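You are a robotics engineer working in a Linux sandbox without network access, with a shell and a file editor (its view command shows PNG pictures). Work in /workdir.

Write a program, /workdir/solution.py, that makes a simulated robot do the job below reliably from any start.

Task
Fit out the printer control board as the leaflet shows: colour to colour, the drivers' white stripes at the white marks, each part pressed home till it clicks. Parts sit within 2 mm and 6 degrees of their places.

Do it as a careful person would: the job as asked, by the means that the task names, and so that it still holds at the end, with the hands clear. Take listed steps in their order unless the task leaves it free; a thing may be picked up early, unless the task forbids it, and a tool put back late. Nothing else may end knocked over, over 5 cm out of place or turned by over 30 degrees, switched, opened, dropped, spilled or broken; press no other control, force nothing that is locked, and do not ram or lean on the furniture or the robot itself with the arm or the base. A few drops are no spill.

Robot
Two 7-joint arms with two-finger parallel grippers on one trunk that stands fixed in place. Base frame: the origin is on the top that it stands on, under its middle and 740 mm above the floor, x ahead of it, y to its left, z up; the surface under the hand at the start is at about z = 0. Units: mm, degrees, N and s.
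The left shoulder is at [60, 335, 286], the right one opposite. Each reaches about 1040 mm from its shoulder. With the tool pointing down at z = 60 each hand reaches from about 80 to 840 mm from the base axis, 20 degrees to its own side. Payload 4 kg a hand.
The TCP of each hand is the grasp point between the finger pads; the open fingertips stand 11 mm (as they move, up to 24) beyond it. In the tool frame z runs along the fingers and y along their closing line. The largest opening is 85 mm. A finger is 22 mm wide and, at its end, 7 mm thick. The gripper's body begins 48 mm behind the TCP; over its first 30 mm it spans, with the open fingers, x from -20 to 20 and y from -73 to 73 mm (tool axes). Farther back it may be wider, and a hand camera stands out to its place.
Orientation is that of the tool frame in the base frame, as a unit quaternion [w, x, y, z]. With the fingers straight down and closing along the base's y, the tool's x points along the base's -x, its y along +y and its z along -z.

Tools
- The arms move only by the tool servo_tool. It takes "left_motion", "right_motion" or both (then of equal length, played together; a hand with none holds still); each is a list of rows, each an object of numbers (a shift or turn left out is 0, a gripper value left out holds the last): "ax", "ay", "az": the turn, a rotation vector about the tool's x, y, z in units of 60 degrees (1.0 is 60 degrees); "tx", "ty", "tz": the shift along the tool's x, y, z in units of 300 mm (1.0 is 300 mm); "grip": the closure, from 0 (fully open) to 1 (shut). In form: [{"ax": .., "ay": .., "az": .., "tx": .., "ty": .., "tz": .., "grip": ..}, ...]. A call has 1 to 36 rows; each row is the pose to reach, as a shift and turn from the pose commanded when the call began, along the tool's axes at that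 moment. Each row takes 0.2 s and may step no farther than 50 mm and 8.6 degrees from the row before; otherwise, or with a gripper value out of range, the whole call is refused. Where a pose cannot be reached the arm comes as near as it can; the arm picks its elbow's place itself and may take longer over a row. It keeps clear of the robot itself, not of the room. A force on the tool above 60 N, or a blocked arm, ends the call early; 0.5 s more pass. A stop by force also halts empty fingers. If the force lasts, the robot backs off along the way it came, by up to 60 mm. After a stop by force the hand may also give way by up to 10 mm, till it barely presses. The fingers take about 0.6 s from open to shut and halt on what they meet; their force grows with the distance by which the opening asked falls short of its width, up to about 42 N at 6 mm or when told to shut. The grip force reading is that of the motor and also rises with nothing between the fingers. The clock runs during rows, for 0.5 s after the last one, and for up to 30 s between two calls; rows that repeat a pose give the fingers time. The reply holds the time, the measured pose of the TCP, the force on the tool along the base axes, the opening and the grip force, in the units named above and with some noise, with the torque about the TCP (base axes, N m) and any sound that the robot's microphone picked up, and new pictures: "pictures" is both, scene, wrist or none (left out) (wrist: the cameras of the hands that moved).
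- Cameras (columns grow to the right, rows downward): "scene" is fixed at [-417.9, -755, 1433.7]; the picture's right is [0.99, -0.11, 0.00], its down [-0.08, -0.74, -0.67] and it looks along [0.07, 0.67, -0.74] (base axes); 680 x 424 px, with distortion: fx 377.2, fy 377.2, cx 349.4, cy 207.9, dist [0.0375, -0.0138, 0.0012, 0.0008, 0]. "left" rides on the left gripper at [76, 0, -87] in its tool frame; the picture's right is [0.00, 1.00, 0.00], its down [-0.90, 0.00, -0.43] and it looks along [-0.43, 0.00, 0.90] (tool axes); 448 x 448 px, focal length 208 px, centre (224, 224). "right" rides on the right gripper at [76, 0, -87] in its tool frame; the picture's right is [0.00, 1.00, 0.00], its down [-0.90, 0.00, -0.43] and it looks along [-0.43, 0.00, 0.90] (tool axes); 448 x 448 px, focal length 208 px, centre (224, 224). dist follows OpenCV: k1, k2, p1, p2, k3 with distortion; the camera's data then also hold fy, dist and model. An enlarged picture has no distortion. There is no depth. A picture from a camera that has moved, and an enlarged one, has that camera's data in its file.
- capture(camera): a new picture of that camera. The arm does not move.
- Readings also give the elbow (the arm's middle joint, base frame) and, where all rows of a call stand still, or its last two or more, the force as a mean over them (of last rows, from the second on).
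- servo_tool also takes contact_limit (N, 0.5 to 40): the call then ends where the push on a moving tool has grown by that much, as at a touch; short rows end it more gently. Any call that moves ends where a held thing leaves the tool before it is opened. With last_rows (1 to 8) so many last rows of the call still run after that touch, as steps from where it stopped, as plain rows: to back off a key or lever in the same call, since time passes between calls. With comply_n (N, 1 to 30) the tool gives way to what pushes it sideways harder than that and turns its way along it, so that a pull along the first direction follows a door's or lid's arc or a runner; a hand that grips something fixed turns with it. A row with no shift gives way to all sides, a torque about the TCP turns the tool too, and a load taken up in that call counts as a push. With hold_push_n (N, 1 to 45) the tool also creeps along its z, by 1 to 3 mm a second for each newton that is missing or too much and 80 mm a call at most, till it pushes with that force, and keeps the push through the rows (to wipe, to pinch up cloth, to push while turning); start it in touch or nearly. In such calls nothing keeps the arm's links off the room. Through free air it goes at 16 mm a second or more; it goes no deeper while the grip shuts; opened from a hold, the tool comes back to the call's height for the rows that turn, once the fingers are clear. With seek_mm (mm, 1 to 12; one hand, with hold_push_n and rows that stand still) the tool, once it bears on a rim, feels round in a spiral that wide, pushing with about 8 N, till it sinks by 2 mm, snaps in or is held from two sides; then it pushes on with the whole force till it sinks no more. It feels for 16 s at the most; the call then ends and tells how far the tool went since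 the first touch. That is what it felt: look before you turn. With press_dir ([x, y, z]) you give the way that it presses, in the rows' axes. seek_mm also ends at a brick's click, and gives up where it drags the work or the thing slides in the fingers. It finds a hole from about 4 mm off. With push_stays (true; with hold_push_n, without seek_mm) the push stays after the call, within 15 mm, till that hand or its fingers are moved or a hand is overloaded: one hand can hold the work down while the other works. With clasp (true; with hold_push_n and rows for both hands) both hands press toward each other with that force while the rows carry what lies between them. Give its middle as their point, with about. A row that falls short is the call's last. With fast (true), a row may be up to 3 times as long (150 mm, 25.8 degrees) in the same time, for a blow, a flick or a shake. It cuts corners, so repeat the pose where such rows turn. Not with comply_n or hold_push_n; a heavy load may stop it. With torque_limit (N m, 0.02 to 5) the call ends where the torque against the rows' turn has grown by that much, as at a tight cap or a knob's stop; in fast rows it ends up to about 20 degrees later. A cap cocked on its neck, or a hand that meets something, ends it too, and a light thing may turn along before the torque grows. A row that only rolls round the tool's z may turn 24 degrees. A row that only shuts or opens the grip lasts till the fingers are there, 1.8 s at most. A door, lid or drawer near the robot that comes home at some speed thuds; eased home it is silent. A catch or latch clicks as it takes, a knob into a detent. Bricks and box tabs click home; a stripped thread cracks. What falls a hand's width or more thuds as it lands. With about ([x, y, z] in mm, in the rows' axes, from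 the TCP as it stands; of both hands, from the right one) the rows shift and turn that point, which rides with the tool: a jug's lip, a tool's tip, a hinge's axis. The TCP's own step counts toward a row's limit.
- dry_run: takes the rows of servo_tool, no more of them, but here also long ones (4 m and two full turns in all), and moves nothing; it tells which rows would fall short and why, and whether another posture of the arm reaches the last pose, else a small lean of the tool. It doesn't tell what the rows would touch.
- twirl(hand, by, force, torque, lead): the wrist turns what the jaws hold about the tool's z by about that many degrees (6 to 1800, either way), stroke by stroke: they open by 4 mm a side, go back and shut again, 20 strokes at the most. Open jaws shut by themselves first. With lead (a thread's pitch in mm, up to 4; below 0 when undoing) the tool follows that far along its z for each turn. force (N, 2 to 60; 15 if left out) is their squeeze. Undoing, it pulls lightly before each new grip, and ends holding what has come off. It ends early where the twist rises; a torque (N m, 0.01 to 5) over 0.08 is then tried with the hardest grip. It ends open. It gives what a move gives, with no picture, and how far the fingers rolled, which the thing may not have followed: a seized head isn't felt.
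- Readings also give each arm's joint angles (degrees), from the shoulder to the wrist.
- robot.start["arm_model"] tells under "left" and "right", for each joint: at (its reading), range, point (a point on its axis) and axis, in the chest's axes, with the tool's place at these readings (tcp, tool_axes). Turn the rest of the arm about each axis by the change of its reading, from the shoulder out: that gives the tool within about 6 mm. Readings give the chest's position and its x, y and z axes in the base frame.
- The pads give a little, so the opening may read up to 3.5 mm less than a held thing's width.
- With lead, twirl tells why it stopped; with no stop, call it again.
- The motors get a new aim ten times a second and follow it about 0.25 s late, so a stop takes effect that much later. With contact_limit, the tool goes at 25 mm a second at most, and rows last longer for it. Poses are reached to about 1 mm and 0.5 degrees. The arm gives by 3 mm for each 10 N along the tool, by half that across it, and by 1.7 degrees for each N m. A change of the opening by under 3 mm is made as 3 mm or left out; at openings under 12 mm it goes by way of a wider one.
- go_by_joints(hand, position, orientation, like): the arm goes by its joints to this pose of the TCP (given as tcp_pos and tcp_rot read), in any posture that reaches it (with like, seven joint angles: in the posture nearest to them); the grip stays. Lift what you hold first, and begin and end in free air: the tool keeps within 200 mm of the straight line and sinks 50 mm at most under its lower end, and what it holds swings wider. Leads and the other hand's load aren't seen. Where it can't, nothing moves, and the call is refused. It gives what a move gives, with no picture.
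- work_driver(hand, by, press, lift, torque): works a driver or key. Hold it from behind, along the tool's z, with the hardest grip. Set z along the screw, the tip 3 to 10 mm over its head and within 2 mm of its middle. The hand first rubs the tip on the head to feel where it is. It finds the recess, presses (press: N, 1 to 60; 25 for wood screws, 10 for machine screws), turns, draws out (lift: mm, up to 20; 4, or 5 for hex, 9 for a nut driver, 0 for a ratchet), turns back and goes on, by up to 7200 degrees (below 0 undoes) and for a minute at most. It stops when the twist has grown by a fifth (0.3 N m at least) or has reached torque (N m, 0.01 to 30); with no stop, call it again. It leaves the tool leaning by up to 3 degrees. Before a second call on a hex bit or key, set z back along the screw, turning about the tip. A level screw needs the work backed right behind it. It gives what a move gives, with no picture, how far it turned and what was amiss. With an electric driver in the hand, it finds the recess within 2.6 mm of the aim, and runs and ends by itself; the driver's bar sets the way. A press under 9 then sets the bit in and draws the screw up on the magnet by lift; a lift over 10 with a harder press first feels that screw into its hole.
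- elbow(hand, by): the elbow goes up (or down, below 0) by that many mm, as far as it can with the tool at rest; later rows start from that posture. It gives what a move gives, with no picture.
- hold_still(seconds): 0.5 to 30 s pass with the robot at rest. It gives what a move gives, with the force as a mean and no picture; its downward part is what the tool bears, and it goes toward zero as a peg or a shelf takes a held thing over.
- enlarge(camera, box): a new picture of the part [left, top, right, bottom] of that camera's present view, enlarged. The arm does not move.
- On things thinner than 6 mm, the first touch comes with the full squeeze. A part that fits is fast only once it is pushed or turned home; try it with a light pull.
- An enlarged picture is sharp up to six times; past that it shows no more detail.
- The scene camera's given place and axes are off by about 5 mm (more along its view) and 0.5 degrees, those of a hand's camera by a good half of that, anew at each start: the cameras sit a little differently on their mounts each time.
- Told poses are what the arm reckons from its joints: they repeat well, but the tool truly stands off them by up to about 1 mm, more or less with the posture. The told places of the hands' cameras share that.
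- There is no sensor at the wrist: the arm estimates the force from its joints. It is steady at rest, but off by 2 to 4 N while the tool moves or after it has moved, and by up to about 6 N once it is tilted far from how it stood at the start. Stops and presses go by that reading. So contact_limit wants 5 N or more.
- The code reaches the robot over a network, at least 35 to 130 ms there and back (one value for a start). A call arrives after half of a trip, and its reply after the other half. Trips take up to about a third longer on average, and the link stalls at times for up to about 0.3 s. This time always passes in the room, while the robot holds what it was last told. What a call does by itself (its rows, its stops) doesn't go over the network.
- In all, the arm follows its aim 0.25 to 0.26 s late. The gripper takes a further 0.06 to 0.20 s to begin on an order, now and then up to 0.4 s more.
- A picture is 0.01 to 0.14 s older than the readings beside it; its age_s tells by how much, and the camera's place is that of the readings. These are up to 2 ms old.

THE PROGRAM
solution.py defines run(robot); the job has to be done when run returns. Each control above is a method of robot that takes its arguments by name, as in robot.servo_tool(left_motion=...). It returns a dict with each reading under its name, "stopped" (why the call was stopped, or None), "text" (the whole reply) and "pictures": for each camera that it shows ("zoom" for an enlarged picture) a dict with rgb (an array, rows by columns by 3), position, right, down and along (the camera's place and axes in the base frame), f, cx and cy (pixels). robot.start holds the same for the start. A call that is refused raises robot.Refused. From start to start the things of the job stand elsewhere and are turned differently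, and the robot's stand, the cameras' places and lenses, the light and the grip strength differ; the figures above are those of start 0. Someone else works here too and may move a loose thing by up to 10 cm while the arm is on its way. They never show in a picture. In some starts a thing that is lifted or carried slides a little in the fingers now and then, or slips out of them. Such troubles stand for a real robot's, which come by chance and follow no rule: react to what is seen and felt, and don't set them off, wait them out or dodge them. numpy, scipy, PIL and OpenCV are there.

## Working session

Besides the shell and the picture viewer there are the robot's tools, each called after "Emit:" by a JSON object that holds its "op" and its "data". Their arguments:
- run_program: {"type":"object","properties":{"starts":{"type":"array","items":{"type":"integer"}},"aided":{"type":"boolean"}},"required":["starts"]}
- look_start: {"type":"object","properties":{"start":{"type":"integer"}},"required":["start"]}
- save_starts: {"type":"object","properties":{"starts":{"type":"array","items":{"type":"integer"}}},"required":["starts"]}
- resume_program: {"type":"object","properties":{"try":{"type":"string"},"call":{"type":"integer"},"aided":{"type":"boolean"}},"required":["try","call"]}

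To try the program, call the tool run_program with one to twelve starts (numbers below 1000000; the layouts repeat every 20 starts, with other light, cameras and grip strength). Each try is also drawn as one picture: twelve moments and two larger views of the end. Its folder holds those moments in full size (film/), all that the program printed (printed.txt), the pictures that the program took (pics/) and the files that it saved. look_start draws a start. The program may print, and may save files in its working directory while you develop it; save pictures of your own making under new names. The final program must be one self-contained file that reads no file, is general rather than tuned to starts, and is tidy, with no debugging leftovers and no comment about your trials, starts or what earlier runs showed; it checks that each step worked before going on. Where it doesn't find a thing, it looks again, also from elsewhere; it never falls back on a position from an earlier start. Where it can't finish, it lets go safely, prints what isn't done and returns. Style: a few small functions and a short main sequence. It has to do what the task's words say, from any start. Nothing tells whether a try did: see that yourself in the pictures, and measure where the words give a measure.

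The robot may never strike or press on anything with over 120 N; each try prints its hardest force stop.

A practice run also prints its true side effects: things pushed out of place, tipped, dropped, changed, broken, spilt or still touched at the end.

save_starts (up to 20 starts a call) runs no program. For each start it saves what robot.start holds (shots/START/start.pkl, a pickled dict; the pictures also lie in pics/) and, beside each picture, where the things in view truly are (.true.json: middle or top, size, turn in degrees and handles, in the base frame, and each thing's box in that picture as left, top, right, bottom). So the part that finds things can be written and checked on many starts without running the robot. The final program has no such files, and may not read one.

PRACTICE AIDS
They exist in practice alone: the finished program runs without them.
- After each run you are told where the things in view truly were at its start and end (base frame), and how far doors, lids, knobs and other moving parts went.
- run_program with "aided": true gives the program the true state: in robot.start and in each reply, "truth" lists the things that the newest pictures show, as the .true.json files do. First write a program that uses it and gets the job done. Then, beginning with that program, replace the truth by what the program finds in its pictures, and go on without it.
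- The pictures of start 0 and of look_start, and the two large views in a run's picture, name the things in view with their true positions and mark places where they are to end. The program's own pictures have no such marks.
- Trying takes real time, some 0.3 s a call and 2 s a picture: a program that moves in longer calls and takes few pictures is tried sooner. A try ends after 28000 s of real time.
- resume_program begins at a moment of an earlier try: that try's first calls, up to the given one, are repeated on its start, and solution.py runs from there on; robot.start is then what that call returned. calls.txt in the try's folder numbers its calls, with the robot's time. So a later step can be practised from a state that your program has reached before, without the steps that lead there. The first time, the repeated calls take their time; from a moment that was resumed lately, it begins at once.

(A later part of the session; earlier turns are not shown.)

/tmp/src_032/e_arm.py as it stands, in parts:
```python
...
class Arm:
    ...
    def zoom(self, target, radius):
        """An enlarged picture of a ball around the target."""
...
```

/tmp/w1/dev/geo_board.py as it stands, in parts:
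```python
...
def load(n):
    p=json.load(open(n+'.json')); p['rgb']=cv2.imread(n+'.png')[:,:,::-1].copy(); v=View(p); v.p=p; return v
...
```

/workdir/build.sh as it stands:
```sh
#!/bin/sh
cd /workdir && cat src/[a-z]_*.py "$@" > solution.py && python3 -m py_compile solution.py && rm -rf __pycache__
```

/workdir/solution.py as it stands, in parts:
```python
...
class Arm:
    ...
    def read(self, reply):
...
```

View /workdir/runs/035_start1009/film.png

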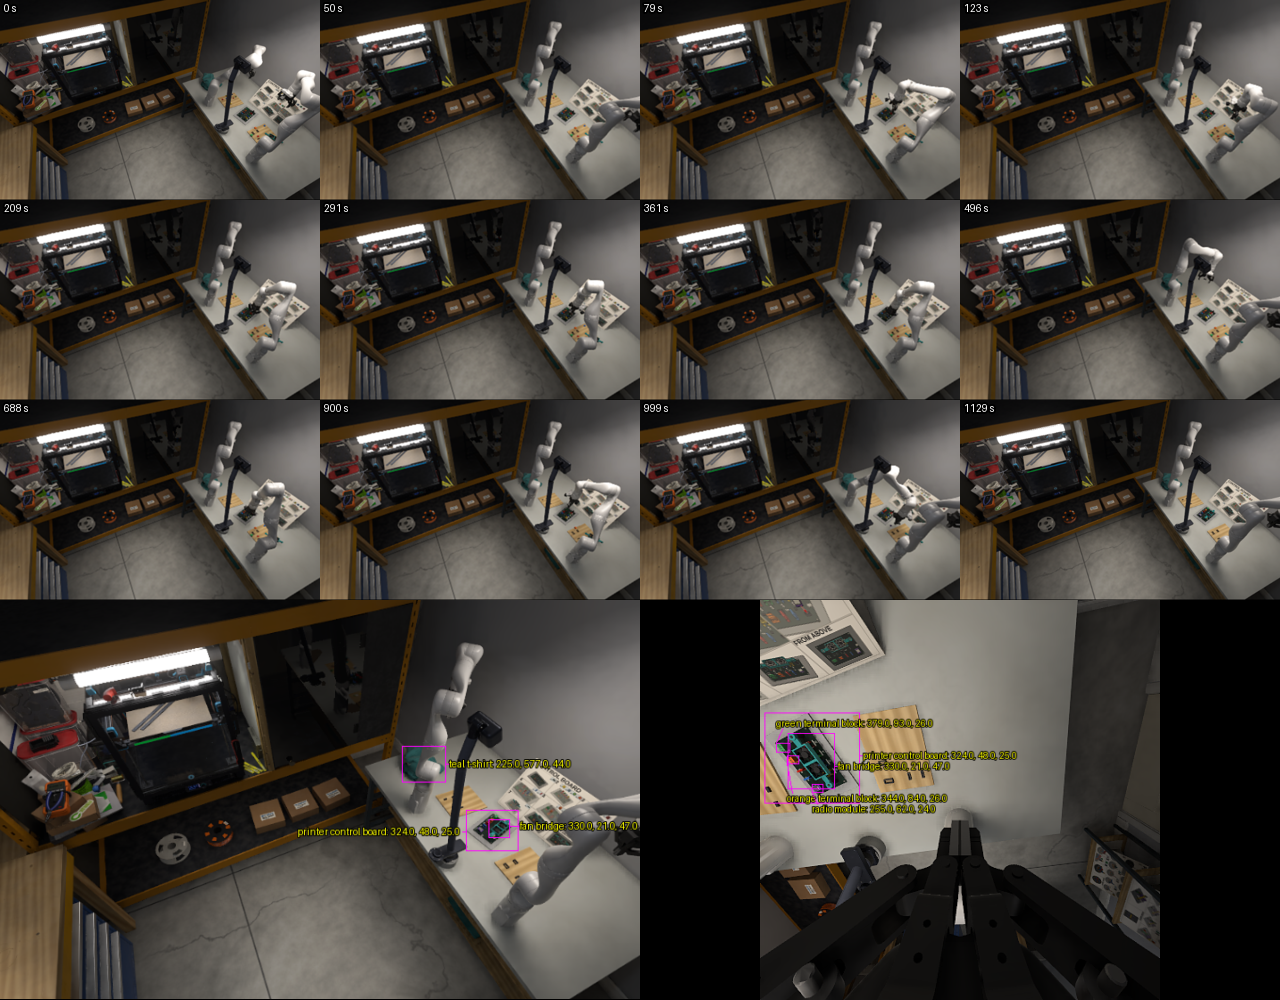

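```bash
cd /workdir; ./build.sh; rm -rf /tmp/src_036; cp -r src /tmp/src_036; md5sum solution.py; wc -l solution.py; awk 'length>140' solution.py | wc -l; python3 -c "
import ast;t=ast.parse(open('solution.py').read())
names=[n.name for n in ast.walk(t) if isinstance(n,ast.FunctionDef)]
src=open('solution.py').read()
import re
print('unused',[n for n in names if len(re.findall(r'\b'+n+r'\b',src))<2])"; grep -n "print(\|open(\|pickle\|truth\|log(" solution.py
```

```text
7f5c10abe35e1bddd79eeca0fc7ea71b  solution.py
1871 solution.py
0
unused []
1866:        print(f"Stopped: {setback}. Not fitted:", ", ".join(part.name for part in bench.parts if not part.done))
```

Emit:
{"op": "run_program", "data": {"starts": [1020,1021,1022,1023,1024,1025,1026,1027,1028,1029]}}

```text
start 1020: the program ran to its end; ended at 1242 s after 922 calls; force stops 1, the hardest at 60 N; side effects: none; picture: runs/036_start1020/film.png
truly, at the start (base frame, mm): printer control board middle [289.0, -72.0, 25.0], turned -89.0 degrees; red heat sink middle [326.0, 234.0, 14.0], turned 29.0 degrees; green heat sink middle [340.0, 107.0, 14.0], turned 40.0 degrees; blue heat sink middle [403.0, 154.0, 14.0], turned -173.0 degrees; yellow heat sink middle [388.0, 122.0, 14.0], turned -89.0 degrees; red fuse middle [275.0, -304.0, 11.0], turned -28.0 degrees; green terminal block middle [270.0, -229.0, 15.0], turned -47.0 degrees; orange terminal block middle [303.0, -211.0, 15.0], turned 80.0 degrees; radio module middle [305.0, -363.0, 15.0], turned -108.0 degrees; fan bridge middle [368.0, -295.0, 14.0], turned -90.0 degrees; control board leaflet middle [593.0, -57.0, 133.0], turned -93.0 degrees; fuse parts board middle [308.0, -295.0, 8.0], turned -90.0 degrees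; driver parts board middle [309.0, 160.0, 8.0], turned -89.0 degrees
truly, at the end (base frame, mm): printer control board middle [289.0, -72.0, 25.0], turned -88.0 degrees; red stepper driver middle [316.0, -30.0, 22.0], turned -89.0 degrees; green stepper driver middle [317.0, -58.0, 22.0], turned -89.0 degrees; blue stepper driver middle [318.0, -86.0, 22.0], turned -88.0 degrees; yellow stepper driver middle [318.0, -114.0, 22.0], turned -88.0 degrees; red heat sink middle [315.0, -30.0, 33.0], turned -178.0 degrees; green heat sink middle [316.0, -58.0, 33.0], turned -178.0 degrees; blue heat sink middle [317.0, -86.0, 33.0], turned 2.0 degrees; yellow heat sink middle [317.0, -114.0, 33.0], turned -179.0 degrees; red fuse middle [260.0, -77.0, 26.0], turned 92.0 degrees; blue fuse middle [260.0, -103.0, 26.0], turned 92.0 degrees; green terminal block middle [258.0, -9.0, 26.0], turned -89.0 degrees; orange terminal block middle [259.0, -45.0, 26.0], turned -89.0 degrees; radio module middle [261.0, -137.0, 24.0], turned -88.0 degrees; fan bridge middle [317.0, -72.0, 47.0], turned -88.0 degrees; teal t-shirt middle [225.0, 477.0, 44.0], its own corners (two of the hem, then the upper outer ends) [[234.0, 383.0, 4.0], [206.0, 487.0, 2.0], [354.0, 396.0, 12.0], [166.0, 408.0, 1.0]], the middle of its top edge [258.0, 587.0, 5.0], 12% lying open

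start 1021: the program ran to its end; ended at 1676 s after 1230 calls; force stops 0; side effects: none; picture: runs/036_start1021/film.png
truly, at the start (base frame, mm): printer control board middle [302.0, -173.0, 25.0], turned -85.0 degrees; red stepper driver middle [233.0, 95.0, 13.0], turned -90.0 degrees; green stepper driver middle [233.0, 15.0, 13.0], turned -90.0 degrees; blue stepper driver middle [283.0, 95.0, 13.0], turned -90.0 degrees; yellow stepper driver middle [283.0, 15.0, 13.0], turned -90.0 degrees; red heat sink middle [375.0, 126.0, 14.0], turned 162.0 degrees; green heat sink middle [320.0, 62.0, 14.0], turned -153.0 degrees; blue heat sink middle [395.0, 55.0, 14.0], turned -164.0 degrees; yellow heat sink middle [353.0, 76.0, 14.0], turned -82.0 degrees; red fuse middle [200.0, -393.0, 11.0], turned -179.0 degrees; blue fuse middle [238.0, -455.0, 19.0], turned -90.0 degrees; green terminal block middle [201.0, -319.0, 15.0], turned -35.0 degrees; orange terminal block middle [254.0, -314.0, 15.0], turned -107.0 degrees; radio module middle [290.0, -435.0, 17.0], turned -90.0 degrees; fan bridge middle [368.0, -395.0, 14.0], turned -90.0 degrees; control board leaflet middle [553.0, -125.0, 133.0], turned -86.0 degrees
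truly, at the end (base frame, mm): printer control board middle [304.0, -174.0, 25.0], turned -85.0 degrees; red stepper driver middle [328.0, -130.0, 22.0], turned -85.0 degrees; red heat sink middle [327.0, -130.0, 33.0], turned -85.0 degrees; green heat sink middle [330.0, -158.0, 33.0], turned 95.0 degrees; blue heat sink middle [332.0, -186.0, 33.0], turned 95.0 degrees; yellow heat sink middle [335.0, -214.0, 33.0], turned 95.0 degrees; red fuse middle [275.0, -181.0, 26.0], turned 95.0 degrees; blue fuse middle [277.0, -207.0, 26.0], turned -85.0 degrees; green terminal block middle [268.0, -113.0, 26.0], turned -85.0 degrees; orange terminal block middle [272.0, -149.0, 26.0], turned -85.0 degrees; radio module middle [280.0, -241.0, 24.0], turned -85.0 degrees; fan bridge middle [332.0, -172.0, 47.0], turned -85.0 degrees; teal t-shirt middle [225.0, 377.0, 44.0], its own corners (two of the hem, then the upper outer ends) [[234.0, 283.0, 4.0], [206.0, 387.0, 2.0], [354.0, 296.0, 12.0], [166.0, 308.0, 1.0]], the middle of its top edge [258.0, 487.0, 5.0], 12% lying open

start 1022: the program ran to its end; ended at 1168 s after 879 calls; force stops 0; side effects: none; picture: runs/036_start1022/film.png
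truly, at the start (base frame, mm): printer control board middle [323.0, -173.0, 25.0], turned 32.0 degrees; red stepper driver middle [235.0, 93.0, 13.0], turned -88.0 degrees; green stepper driver middle [238.0, 13.0, 13.0], turned -88.0 degrees; blue stepper driver middle [285.0, 95.0, 13.0], turned -88.0 degrees; yellow stepper driver middle [288.0, 15.0, 13.0], turned -88.0 degrees; red heat sink middle [344.0, -8.0, 14.0], turned 62.0 degrees; green heat sink middle [352.0, 41.0, 14.0], turned -16.0 degrees; blue heat sink middle [394.0, 30.0, 14.0], turned -128.0 degrees; yellow heat sink middle [347.0, 134.0, 14.0], turned -118.0 degrees; red fuse middle [298.0, -394.0, 11.0], turned 166.0 degrees; blue fuse middle [328.0, -345.0, 11.0], turned -17.0 degrees; green terminal block middle [242.0, -323.0, 15.0], turned -7.0 degrees; orange terminal block middle [242.0, -379.0, 15.0], turned -147.0 degrees; radio module middle [290.0, -435.0, 17.0], turned -90.0 degrees; fan bridge middle [368.0, -395.0, 14.0], turned -90.0 degrees; driver parts board middle [312.0, 56.0, 8.0], turned -88.0 degrees
truly, at the end (base frame, mm): printer control board middle [323.0, -173.0, 25.0], turned 32.0 degrees; yellow stepper driver middle [344.0, -127.0, 22.0], turned 32.0 degrees; blue heat sink middle [321.0, -143.0, 33.0], turned -148.0 degrees; yellow heat sink middle [345.0, -128.0, 33.0], turned -148.0 degrees; red fuse middle [343.0, -197.0, 26.0], turned 32.0 degrees; blue fuse middle [365.0, -183.0, 26.0], turned 32.0 degrees; green terminal block middle [285.0, -232.0, 26.0], turned 32.0 degrees; orange terminal block middle [315.0, -213.0, 26.0], turned 32.0 degrees; radio module middle [393.0, -165.0, 25.0], turned -148.0 degrees; fan bridge middle [309.0, -149.0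, 47.0], turned -148.0 degrees; teal t-shirt middle [225.0, 377.0, 44.0], its own corners (two of the hem, then the upper outer ends) [[234.0, 283.0, 4.0], [206.0, 387.0, 2.0], [354.0, 296.0, 12.0], [166.0, 308.0, 1.0]], the middle of its top edge [258.0, 487.0, 5.0], 12% lying open

start 1023: the program ran to its end; ended at 1250 s after 906 calls; force stops 0; side effects: none; picture: runs/036_start1023/film.png
truly, at the start (base frame, mm): printer control board middle [264.0, -210.0, 25.0], turned -92.0 degrees; red stepper driver middle [224.0, 50.0, 13.0], turned -91.0 degrees; green stepper driver middle [223.0, -30.0, 13.0], turned -91.0 degrees; blue stepper driver middle [274.0, 49.0, 13.0], turned -91.0 degrees; yellow stepper driver middle [273.0, -31.0, 13.0], turned -91.0 degrees; red heat sink middle [269.0, 83.0, 14.0], turned -136.0 degrees; green heat sink middle [324.0, 43.0, 14.0], turned 7.0 degrees; blue heat sink middle [371.0, 3.0, 14.0], turned -82.0 degrees; yellow heat sink middle [387.0, -48.0, 14.0], turned -17.0 degrees; red fuse middle [212.0, -449.0, 11.0], turned -128.0 degrees; blue fuse middle [321.0, -482.0, 11.0], turned -142.0 degrees; green terminal block middle [228.0, -341.0, 10.0], turned -179.0 degrees; orange terminal block middle [281.0, -368.0, 15.0], turned -76.0 degrees; radio module middle [290.0, -485.0, 17.0], turned -90.0 degrees; fan bridge middle [382.0, -501.0, 14.0], turned -85.0 degrees; driver parts board middle [298.0, 9.0, 8.0], turned -91.0 degrees
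truly, at the end (base frame, mm): printer control board middle [264.0, -211.0, 25.0], turned -93.0 degrees; yellow stepper driver middle [290.0, -255.0, 22.0], turned -93.0 degrees; red fuse middle [234.0, -214.0, 26.0], turned 87.0 degrees; blue fuse middle [233.0, -240.0, 26.0], turned -93.0 degrees; green terminal block middle [237.0, -146.0, 26.0], turned -93.0 degrees; orange terminal block middle [236.0, -182.0, 26.0], turned -92.0 degrees; radio module middle [231.0, -274.0, 24.0], turned -93.0 degrees; fan bridge middle [292.0, -213.0, 47.0], turned -93.0 degrees; teal t-shirt middle [225.0, 327.0, 44.0], its own corners (two of the hem, then the upper outer ends) [[234.0, 233.0, 4.0], [206.0, 337.0, 2.0], [354.0, 246.0, 12.0], [166.0, 258.0, 1.0]], the middle of its top edge [258.0, 437.0, 5.0], 12% lying open

start 1024: the program ran to its end; ended at 1050 s after 790 calls; force stops 0; side effects: none; picture: runs/036_start1024/film.png
truly, at the start (base frame, mm): printer control board middle [291.0, -93.0, 25.0], turned -167.0 degrees; red heat sink middle [400.0, 198.0, 14.0], turned 141.0 degrees; green heat sink middle [379.0, 76.0, 14.0], turned 123.0 degrees; blue heat sink middle [406.0, 226.0, 14.0], turned -90.0 degrees; yellow heat sink middle [380.0, 158.0, 14.0], turned 122.0 degrees; fan bridge middle [368.0, -295.0, 14.0], turned -90.0 degrees; control board leaflet middle [593.0, -73.0, 133.0], turned -96.0 degrees; fuse parts board middle [308.0, -295.0, 8.0], turned -90.0 degrees; driver parts board middle [308.0, 155.0, 8.0], turned -90.0 degrees
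truly, at the end (base frame, mm): printer control board middle [292.0, -93.0, 25.0], turned -167.0 degrees; yellow stepper driver middle [258.0, -130.0, 22.0], turned -167.0 degrees; red heat sink middle [339.0, -109.0, 33.0], turned -77.0 degrees; green heat sink middle [312.0, -116.0, 33.0], turned -167.0 degrees; blue heat sink middle [285.0, -122.0, 33.0], turned 103.0 degrees; yellow heat sink middle [257.0, -129.0, 33.0], turned -167.0 degrees; red fuse middle [281.0, -65.0, 26.0], turned 13.0 degrees; blue fuse middle [256.0, -71.0, 26.0], turned -167.0 degrees; green terminal block middle [348.0, -49.0, 26.0], turned -167.0 degrees; orange terminal block middle [312.0, -57.0, 26.0], turned -167.0 degrees; radio module middle [223.0, -78.0, 24.0], turned -167.0 degrees; fan bridge middle [299.0, -120.0, 47.0], turned -167.0 degrees; teal t-shirt middle [225.0, 477.0, 44.0], its own corners (two of the hem, then the upper outer ends) [[234.0, 383.0, 4.0], [206.0, 487.0, 2.0], [354.0, 396.0, 12.0], [166.0, 408.0, 1.0]], the middle of its top edge [258.0, 587.0, 5.0], 12% lying open

start 1025: the program ran to its end; ended at 1276 s after 914 calls; force stops 0; side effects: none; picture: runs/036_start1025/film.png
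truly, at the start (base frame, mm): printer control board middle [291.0, 34.0, 25.0], turned -91.0 degrees; blue stepper driver middle [283.0, 295.0, 13.0], turned -90.0 degrees; yellow stepper driver middle [283.0, 215.0, 13.0], turned -90.0 degrees; red heat sink middle [405.0, 277.0, 14.0], turned -25.0 degrees; green heat sink middle [395.0, 248.0, 14.0], turned -90.0 degrees; blue heat sink middle [381.0, 330.0, 14.0], turned 57.0 degrees; yellow heat sink middle [258.0, 330.0, 14.0], turned -157.0 degrees; red fuse middle [286.0, -176.0, 11.0], turned -104.0 degrees; blue fuse middle [322.0, -172.0, 11.0], turned -119.0 degrees; green terminal block middle [255.0, -161.0, 15.0], turned -99.0 degrees; orange terminal block middle [202.0, -130.0, 15.0], turned -120.0 degrees; radio module middle [283.0, -252.0, 15.0], turned -69.0 degrees; fan bridge middle [398.0, -181.0, 14.0], turned -100.0 degrees; control board leaflet middle [576.0, 0.0, 133.0], turned -93.0 degrees; driver parts board middle [308.0, 255.0, 8.0], turned -90.0 degrees; fuse parts board middle [308.0, -195.0, 8.0], turned -90.0 degrees
truly, at the end (base frame, mm): printer control board middle [291.0, 34.0, 25.0], turned -91.0 degrees; red stepper driver middle [319.0, 76.0, 22.0], turned -91.0 degrees; yellow stepper driver middle [318.0, -8.0, 22.0], turned -91.0 degrees; yellow heat sink middle [317.0, -8.0, 33.0], turned -90.0 degrees; red fuse middle [261.0, 30.0, 26.0], turned 89.0 degrees; blue fuse middle [261.0, 4.0, 26.0], turned -91.0 degrees; green terminal block middle [262.0, 98.0, 26.0], turned -90.0 degrees; orange terminal block middle [261.0, 62.0, 26.0], turned -91.0 degrees; radio module middle [260.0, -30.0, 24.0], turned 90.0 degrees; fan bridge middle [319.0, 34.0,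 47.0], turned 89.0 degrees; teal t-shirt middle [225.0, 577.0, 44.0], its own corners (two of the hem, then the upper outer ends) [[234.0, 483.0, 4.0], [206.0, 587.0, 2.0], [354.0, 496.0, 12.0], [166.0, 508.0, 1.0]], the middle of its top edge [258.0, 687.0, 5.0], 12% lying open

start 1026: the program ran to its end; ended at 1124 s after 860 calls; force stops 0; side effects: none; picture: runs/036_start1026/film.png
truly, at the start (base frame, mm): printer control board middle [295.0, 30.0, 25.0], turned -90.0 degrees; red stepper driver middle [238.0, 298.0, 13.0], turned -90.0 degrees; green stepper driver middle [237.0, 218.0, 13.0], turned -90.0 degrees; blue stepper driver middle [288.0, 298.0, 13.0], turned -90.0 degrees; yellow stepper driver middle [287.0, 218.0, 13.0], turned -90.0 degrees; red heat sink middle [394.0, 223.0, 14.0], turned 63.0 degrees; green heat sink middle [346.0, 327.0, 14.0], turned -33.0 degrees; blue heat sink middle [405.0, 253.0, 14.0], turned 29.0 degrees; yellow heat sink middle [343.0, 271.0, 14.0], turned 26.0 degrees; red fuse middle [258.0, -221.0, 11.0], turned -14.0 degrees; blue fuse middle [235.0, -269.0, 11.0], turned -55.0 degrees; green terminal block middle [278.0, -208.0, 15.0], turned -161.0 degrees; orange terminal block middle [220.0, -114.0, 15.0], turned 39.0 degrees; radio module middle [290.0, -274.0, 15.0], turned 38.0 degrees; fan bridge middle [374.0, -137.0, 14.0], turned 10.0 degrees; control board leaflet middle [579.0, -33.0, 133.0], turned -91.0 degrees
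truly, at the end (base frame, mm): printer control board middle [295.0, 30.0, 25.0], turned -90.0 degrees; red stepper driver middle [323.0, 72.0, 22.0], turned -90.0 degrees; green stepper driver middle [323.0, 44.0, 22.0], turned -90.0 degrees; blue stepper driver middle [323.0, 16.0, 22.0], turned -90.0 degrees; yellow stepper driver middle [323.0, -12.0, 22.0], turned -90.0 degrees; red heat sink middle [322.0, 72.0, 33.0], turned 90.0 degrees; green heat sink middle [322.0, 44.0, 33.0], turned -90.0 degrees; blue heat sink middle [322.0, 16.0, 33.0], turned 180.0 degrees; yellow heat sink middle [322.0, -12.0, 33.0], turned -90.0 degrees; red fuse middle [265.0, 26.0, 27.0], turned -90.0 degrees; blue fuse middle [265.0, 0.0, 26.0], turned -90.0 degrees; green terminal block middle [265.0, 94.0, 26.0], turned -90.0 degrees; orange terminal block middle [265.0, 58.0, 26.0], turned -90.0 degrees; radio module middle [265.0, -34.0, 24.0], turned -90.0 degrees; fan bridge middle [323.0, 30.0, 47.0], turned 90.0 degrees; teal t-shirt middle [225.0, 577.0, 44.0], its own corners (two of the hem, then the upper outer ends) [[234.0, 483.0, 4.0], [206.0, 587.0, 2.0], [354.0, 496.0, 12.0], [166.0, 508.0, 1.0]], the middle of its top edge [258.0, 687.0, 5.0], 12% lying open

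start 1027: the program ran to its end; ended at 1073 s after 816 calls; force stops 0; side effects: none; picture: runs/036_start1027/film.png
truly, at the start (base frame, mm): printer control board middle [284.0, -281.0, 25.0], turned -171.0 degrees; red stepper driver middle [228.0, -4.0, 13.0], turned -87.0 degrees; green stepper driver middle [232.0, -84.0, 13.0], turned -87.0 degrees; blue stepper driver middle [277.0, -1.0, 13.0], turned -87.0 degrees; yellow stepper driver middle [282.0, -81.0, 13.0], turned -87.0 degrees; red heat sink middle [379.0, -96.0, 14.0], turned 110.0 degrees; green heat sink middle [263.0, 33.0, 14.0], turned -31.0 degrees; blue heat sink middle [342.0, -36.0, 14.0], turned -27.0 degrees; yellow heat sink middle [323.0, -86.0, 14.0], turned -99.0 degrees; red fuse middle [207.0, -491.0, 11.0], turned 156.0 degrees; blue fuse middle [238.0, -555.0, 19.0], turned -90.0 degrees; green terminal block middle [302.0, -470.0, 15.0], turned -153.0 degrees; orange terminal block middle [202.0, -440.0, 15.0], turned 162.0 degrees; radio module middle [295.0, -555.0, 15.0], turned 124.0 degrees; fan bridge middle [383.0, -571.0, 14.0], turned 89.0 degrees; driver parts board middle [305.0, -40.0, 8.0], turned -87.0 degrees
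truly, at the end (base frame, mm): printer control board middle [283.0, -281.0, 25.0], turned -171.0 degrees; red stepper driver middle [329.0, -302.0, 22.0], turned -171.0 degrees; red heat sink middle [329.0, -301.0, 33.0], turned -170.0 degrees; yellow heat sink middle [246.0, -314.0, 33.0], turned -81.0 degrees; red fuse middle [274.0, -252.0, 27.0], turned 9.0 degrees; blue fuse middle [249.0, -256.0, 26.0], turned 9.0 degrees; green terminal block middle [342.0, -241.0, 26.0], turned -170.0 degrees; orange terminal block middle [306.0, -247.0, 26.0], turned -170.0 degrees; radio module middle [215.0, -262.0, 25.0], turned -171.0 degrees; fan bridge middle [288.0, -309.0, 47.0], turned 9.0 degrees; teal t-shirt middle [225.0, 277.0, 44.0], its own corners (two of the hem, then the upper outer ends) [[234.0, 183.0, 4.0], [206.0, 287.0, 2.0], [354.0, 196.0, 12.0], [166.0, 208.0, 1.0]], the middle of its top edge [258.0, 387.0, 5.0], 12% lying open

start 1028: the program ran to its end; ended at 1062 s after 788 calls; force stops 0; side effects: none; picture: runs/036_start1028/film.png
truly, at the start (base frame, mm): printer control board middle [276.0, 33.0, 25.0], turned -91.0 degrees; blue stepper driver middle [283.0, 295.0, 13.0], turned -90.0 degrees; yellow stepper driver middle [283.0, 215.0, 13.0], turned -90.0 degrees; green heat sink middle [342.0, 237.0, 14.0], turned 33.0 degrees; blue heat sink middle [388.0, 304.0, 14.0], turned -177.0 degrees; yellow heat sink middle [404.0, 265.0, 14.0], turned 83.0 degrees; red fuse middle [240.0, -220.0, 11.0], turned -73.0 degrees; blue fuse middle [328.0, -157.0, 11.0], turned 42.0 degrees; green terminal block middle [274.0, -203.0, 15.0], turned -76.0 degrees; orange terminal block middle [277.0, -169.0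, 19.0], turned -94.0 degrees; radio module middle [268.0, -273.0, 15.0], turned 34.0 degrees; fan bridge middle [383.0, -248.0, 14.0], turned -105.0 degrees; control board leaflet middle [548.0, 117.0, 133.0], turned -91.0 degrees; driver parts board middle [308.0, 255.0, 8.0], turned -90.0 degrees; fuse parts board middle [294.0, -216.0, 8.0], turned -94.0 degrees; teal t-shirt middle [225.0, 577.0, 44.0], its own corners (two of the hem, then the upper outer ends) [[234.0, 483.0, 4.0], [206.0, 587.0, 2.0], [354.0, 496.0, 12.0], [166.0, 508.0, 1.0]], the middle of its top edge [258.0, 687.0, 5.0], 12% lying open
truly, at the end (base frame, mm): printer control board middle [276.0, 33.0, 25.0], turned -91.0 degrees; blue stepper driver middle [304.0, 18.0, 22.0], turned -91.0 degrees; yellow stepper driver middle [304.0, -10.0, 22.0], turned -91.0 degrees; blue heat sink middle [303.0, 18.0, 33.0], turned -1.0 degrees; yellow heat sink middle [303.0, -10.0, 33.0], turned -91.0 degrees; red fuse middle [246.0, 29.0, 27.0], turned 89.0 degrees; blue fuse middle [246.0, 3.0, 26.0], turned -91.0 degrees; green terminal block middle [247.0, 97.0, 26.0], turned -91.0 degrees; orange terminal block middle [247.0, 61.0, 26.0], turned -91.0 degrees; radio module middle [246.0, -31.0, 24.0], turned -91.0 degrees; fan bridge middle [304.0, 32.0, 47.0], turned -91.0 degrees; teal t-shirt middle [225.0, 577.0, 44.0], its own corners (two of the hem, then the upper outer ends) [[234.0, 483.0, 4.0], [206.0, 587.0, 2.0], [354.0, 496.0, 12.0], [166.0, 508.0, 1.0]], the middle of its top edge [258.0, 687.0, 5.0], 12% lying open

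start 1029: the program ran to its end; ended at 1024 s after 745 calls; force stops 0; side effects: none; picture: runs/036_start1029/film.png
truly, at the start (base frame, mm): printer control board middle [324.0, 48.0, 25.0], turned -166.0 degrees; blue stepper driver middle [275.0, 305.0, 13.0], turned -93.0 degrees; yellow stepper driver middle [270.0, 225.0, 13.0], turned -93.0 degrees; red heat sink middle [346.0, 277.0, 14.0], turned 121.0 degrees; green heat sink middle [384.0, 283.0, 14.0], turned -56.0 degrees; blue heat sink middle [368.0, 327.0, 14.0], turned -42.0 degrees; yellow heat sink middle [293.0, 335.0, 14.0], turned -116.0 degrees; red fuse middle [252.0, -191.0, 11.0], turned 99.0 degrees; blue fuse middle [395.0, -133.0, 11.0], turned -76.0 degrees; green terminal block middle [204.0, -160.0, 15.0], turned 31.0 degrees; orange terminal block middle [292.0, -116.0, 15.0], turned -171.0 degrees; radio module middle [290.0, -235.0, 17.0], turned -90.0 degrees; fan bridge middle [372.0, -264.0, 14.0], turned 118.0 degrees; control board leaflet middle [597.0, -17.0, 133.0], turned -82.0 degrees; fuse parts board middle [308.0, -195.0, 8.0], turned -90.0 degrees; driver parts board middle [298.0, 264.0, 8.0], turned -93.0 degrees
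truly, at the end (base frame, mm): printer control board middle [324.0, 48.0, 25.0], turned -166.0 degrees; yellow stepper driver middle [289.0, 11.0, 22.0], turned -167.0 degrees; red fuse middle [313.0, 77.0, 26.0], turned 14.0 degrees; blue fuse middle [287.0, 71.0, 26.0], turned -166.0 degrees; green terminal block middle [379.0, 93.0, 26.0], turned -166.0 degrees; orange terminal block middle [344.0, 84.0, 26.0], turned -166.0 degrees; radio module middle [254.0, 62.0, 24.0], turned 13.0 degrees; fan bridge middle [330.0, 21.0, 47.0], turned 14.0 degrees; teal t-shirt middle [225.0, 577.0, 44.0], its own corners (two of the hem, then the upper outer ends) [[234.0, 483.0, 4.0], [206.0, 587.0, 2.0], [354.0, 496.0, 12.0], [166.0, 508.0, 1.0]], the middle of its top edge [258.0, 687.0, 5.0], 12% lying open
```

```bash
cd /workdir; md5sum solution.py runs/036_start1020/solution.py; wc -c runs/036_start*/printed.txt; cat dev/t_again.py; cat dev/t_pics.py; ls runs/036_start1021/pics | tail -14; cat runs/036_start1021/pics/$(ls runs/036_start1021/pics | grep json | tail -1); tail -5 runs/036_start1021/calls.txt
```

```text
7f5c10abe35e1bddd79eeca0fc7ea71b  solution.py
7f5c10abe35e1bddd79eeca0fc7ea71b  runs/036_start1020/solution.py
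0 runs/036_start1020/printed.txt
0 runs/036_start1021/printed.txt
0 runs/036_start1022/printed.txt
0 runs/036_start1023/printed.txt
0 runs/036_start1024/printed.txt
0 runs/036_start1025/printed.txt
0 runs/036_start1026/printed.txt
0 runs/036_start1027/printed.txt
0 runs/036_start1028/printed.txt
0 runs/036_start1029/printed.txt
0 total
import glob,cv2,sys,numpy as np
ims=[]; num=lambda f:int(f.split('/')[-1].split('_')[0])
for d in sorted(glob.glob(sys.argv[1])):
    caps=[float(l.split()[1]) for l in open(d+'/calls.txt') if 'capture' in l]
    P=[f for f in sorted(glob.glob(d+'/pics/*.png'),key=num) if num(f)>0]; W=[i for i,f in enumerate(P) if 'zoom' not in f]; assert len(W)==len(caps),(len(W),len(caps))
    last=175
    for t,k in zip(caps,W):
        if t>last+25:
            for f in (P[k-2],P[k-1],P[k],P[k+1]):
                im=cv2.resize(cv2.imread(f),(240,240)); cv2.putText(im,f"{d[-4:]} {t:.0f}s #{num(f)}",(3,14),0,.45,(0,255,255),1); ims.append(im)
        last=max(t,last)
while len(ims)%8: ims.append(ims[0]*0)
cv2.imwrite('/workdir/dev/m2.png',np.vstack([np.hstack(ims[i:i+8]) for i in range(0,len(ims),8)]))
import cv2,sys,glob,numpy as np
d,lo,hi,out=sys.argv[1],int(sys.argv[2]),int(sys.argv[3]),sys.argv[4]; S=int(sys.argv[5]) if len(sys.argv)>5 else 320; n=1920//S
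fs=[f for f in sorted(glob.glob(d+'/pics/*.png'),key=lambda f:int(f.split('/')[-1].split('_')[0])) if lo<=int(f.split('/')[-1].split('_')[0])<=hi]
ims=[]
for f in fs:
    im=cv2.resize(cv2.imread(f),(S,S),interpolation=cv2.INTER_AREA); cv2.putText(im,f.split('/')[-1][:-4],(5,18),0,.6,(0,255,255),2); ims.append(im)
while len(ims)%n: ims.append(0*ims[0])
cv2.imwrite(out,np.vstack([np.hstack(ims[i:i+n]) for i in range(0,len(ims),n)]))
948_zoom.json
948_zoom.png
976_zoom.json
976_zoom.png
985_right.json
985_right.png
986_zoom.json
986_zoom.png
990_right.json
990_right.png
991_zoom.json
991_zoom.png
997_zoom.json
997_zoom.png
{"position": [287.6, -147.0, 165.8], "right": [0.9998, -0.023, 0.0011], "down": [-0.0212, -0.9046, 0.4257], "along": [-0.0087, -0.4256, -0.9049], "f": 957.0, "cx": 222.8, "cy": 201.2, "age_s": 0.02}1226 1667.1 s dry_run
1227 1668.8 s servo_tool
1228 1668.9 s enlarge
1229 1670.8 s servo_tool
1230 1675.7 s go_by_joints
```

```bash
cd /workdir; cat > dev/t_last.py <<'EOF'
import glob,cv2,sys,json,numpy as np,re
num=lambda f:int(f.split('/')[-1].split('_')[0])
B={1020:(289,-72,-88),1021:(304,-174,-85),1022:(323,-173,32),1023:(264,-211,-93),1024:(292,-93,-167),1025:(291,34,-91),1026:(295,30,-90),1027:(283,-281,-171),1028:(276,33,-91),1029:(324,48,-166)}
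def above(f,s,z,x0,x1,y0,y1,k=4.):
    c=json.load(open(f[:-3]+'json')); x,y,a=B[s]; a=np.radians(a)
    v,u=np.mgrid[y1:y0:-1/k,x0:x1:1/k]
    P=np.stack([x+u*np.cos(a)-v*np.sin(a),y+u*np.sin(a)+v*np.cos(a),0*u+z],-1)-c['position']
    p=P@np.array([c['right'],c['down'],c['along']]).T
    uv=(c['f']*p[...,:2]/p[...,2:]+[c['cx']-.5,c['cy']-.5]).astype(np.float32)
    ok=((uv>0)&(uv<447)).all(-1)&(p[...,2]>0)
    return cv2.remap(cv2.imread(f),uv[...,0],uv[...,1],cv2.INTER_CUBIC),ok.mean()
rows=[]
for s in B:
    P=[f for f in sorted(glob.glob(f'runs/036_start{s}/pics/*zoom.png'),key=num)]
    ims=[]
    for f in P[-4:]:
        im=cv2.resize(cv2.imread(f),(240,240),interpolation=cv2.INTER_AREA); cv2.putText(im,f"{s} #{num(f)}",(3,14),0,.45,(0,255,255),1); ims.append(im)
    rows.append(np.hstack(ims))
cv2.imwrite('dev/m3.png',np.vstack([np.hstack(rows[i:i+2]) for i in range(0,10,2)]))
EOF
python3 dev/t_last.py; python3 dev/t_again.py 'runs/036_start*'
```

```text
(no output)
```

View /workdir/dev/m3.png

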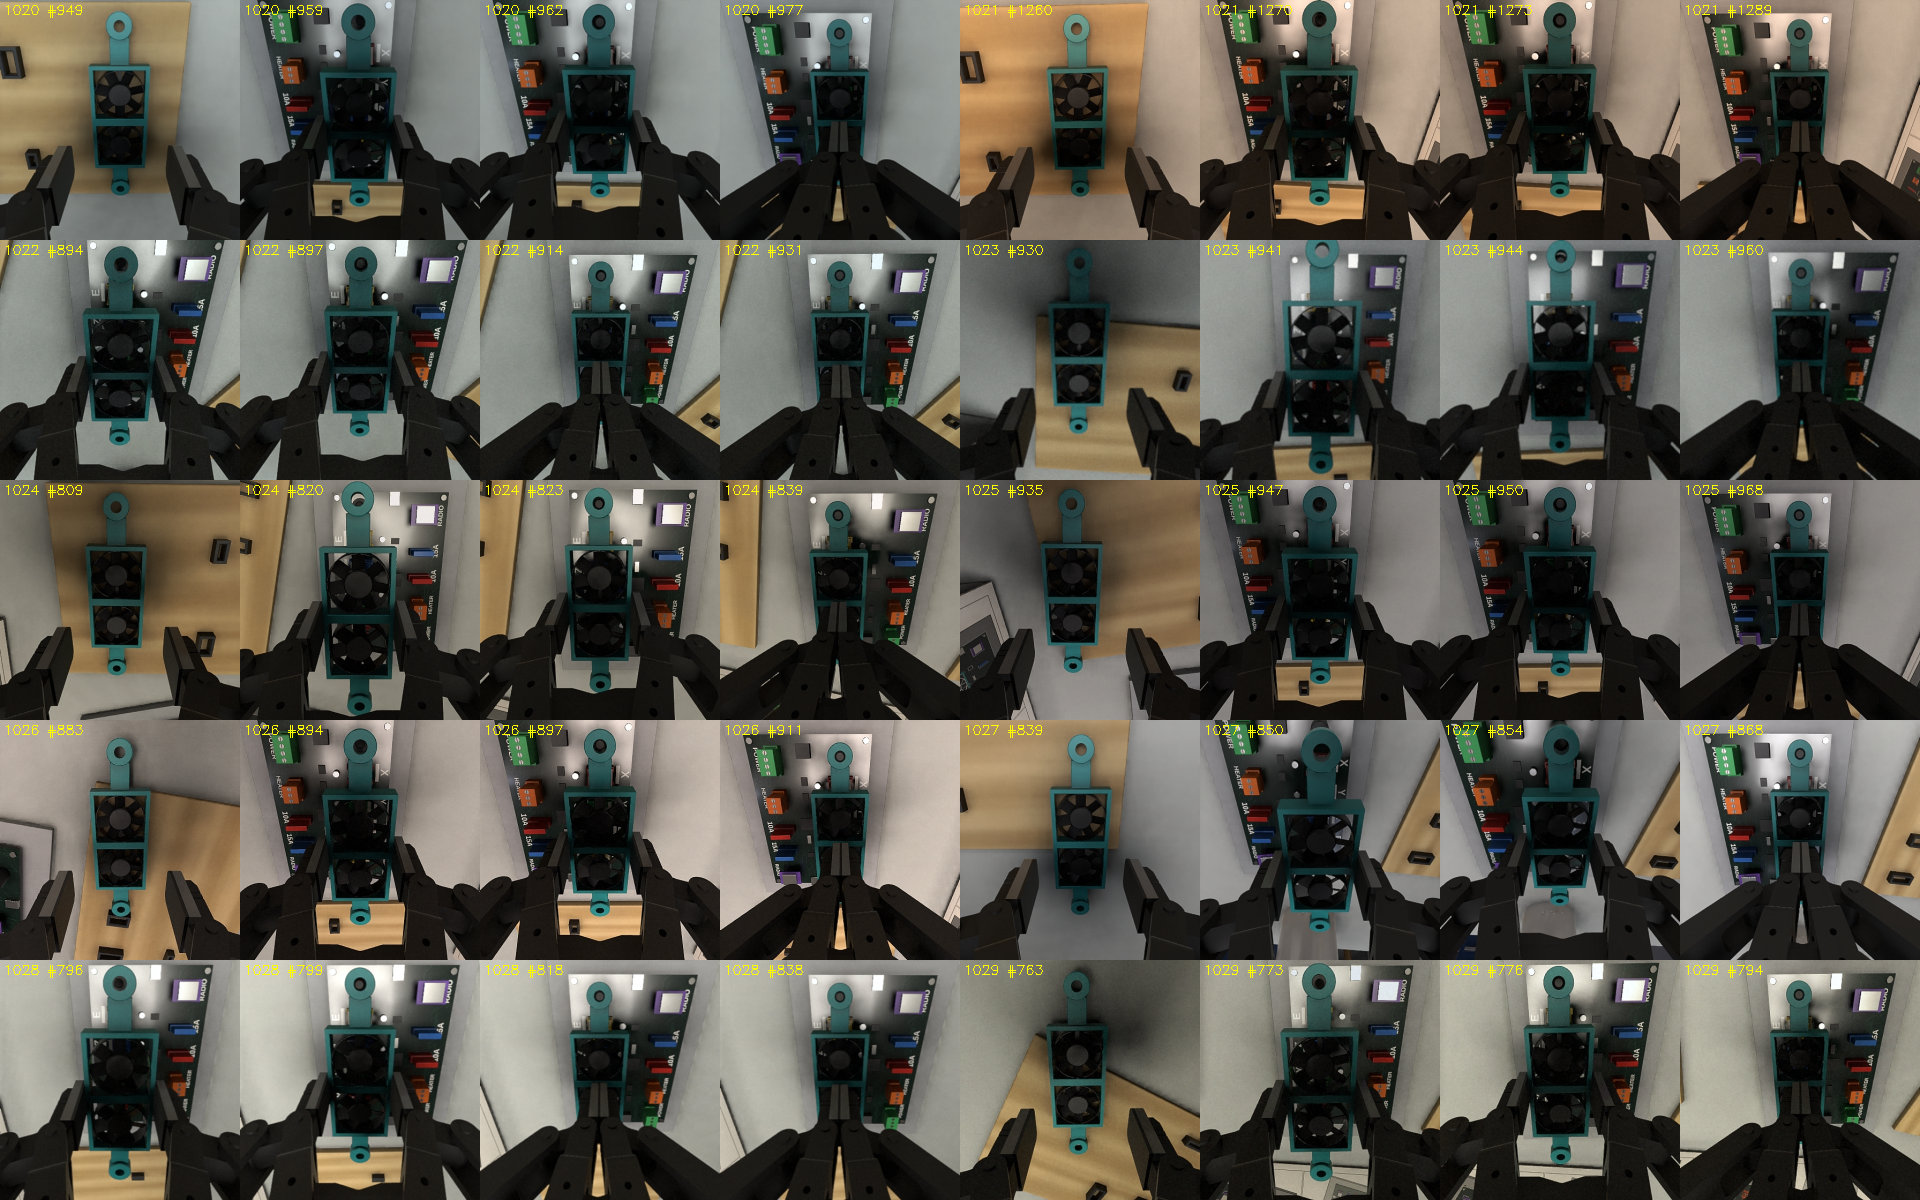

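```bash
cd /workdir; cat > dev/t_last2.py <<'EOF'
src=open('dev/t_last.py').read(); exec(src[:src.index('rows=[]')])
rows=[]
H={-42:(170,8),-14:(40,75),14:(100,119),42:(20,34)}
for s in B:
    P=[f for f in sorted(glob.glob(f'runs/036_start{s}/pics/*zoom.png'),key=num)]
    ims=[]
    for x in (-42,-14,14,42):
        best=None
        for f in P[::-1]:
            c=json.load(open(f[:-3]+'json'))
            if c['f']<450: continue
            im,ok=above(f,s,27,x-15,x+15,12,48,6.5)
            if ok<0.97: continue
            h,sa,v=cv2.split(cv2.cvtColor(im,cv2.COLOR_BGR2HSV)); lo,hi=H[x]
            own=(((h>=lo)&(h<=hi)) if lo<hi else ((h>=lo)|(h<=hi)))&(sa>80)&(v>25)
            teal=((h>80)&(h<98)&(sa>90)&(v>30)).mean()
            if own.mean()>.12 and teal<.02: best=(im,f); break
        im=cv2.resize(best[0],(195,234)) if best else np.zeros((234,195,3),np.uint8)
        im=np.clip(255*(im/255.)**.75,0,255).astype(np.uint8)
        cv2.putText(im,f"{s} #{num(best[1]) if best else '-'}",(3,228),0,.5,(0,255,255),1); ims.append(im)
    rows.append(np.hstack(ims+[np.full((234,12,3),255,np.uint8)]))
cv2.imwrite('dev/m3.png',np.vstack([np.hstack(rows[i:i+2]) for i in range(0,10,2)]))
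EOF
python3 dev/t_last2.py
```

```text
(no output)
```

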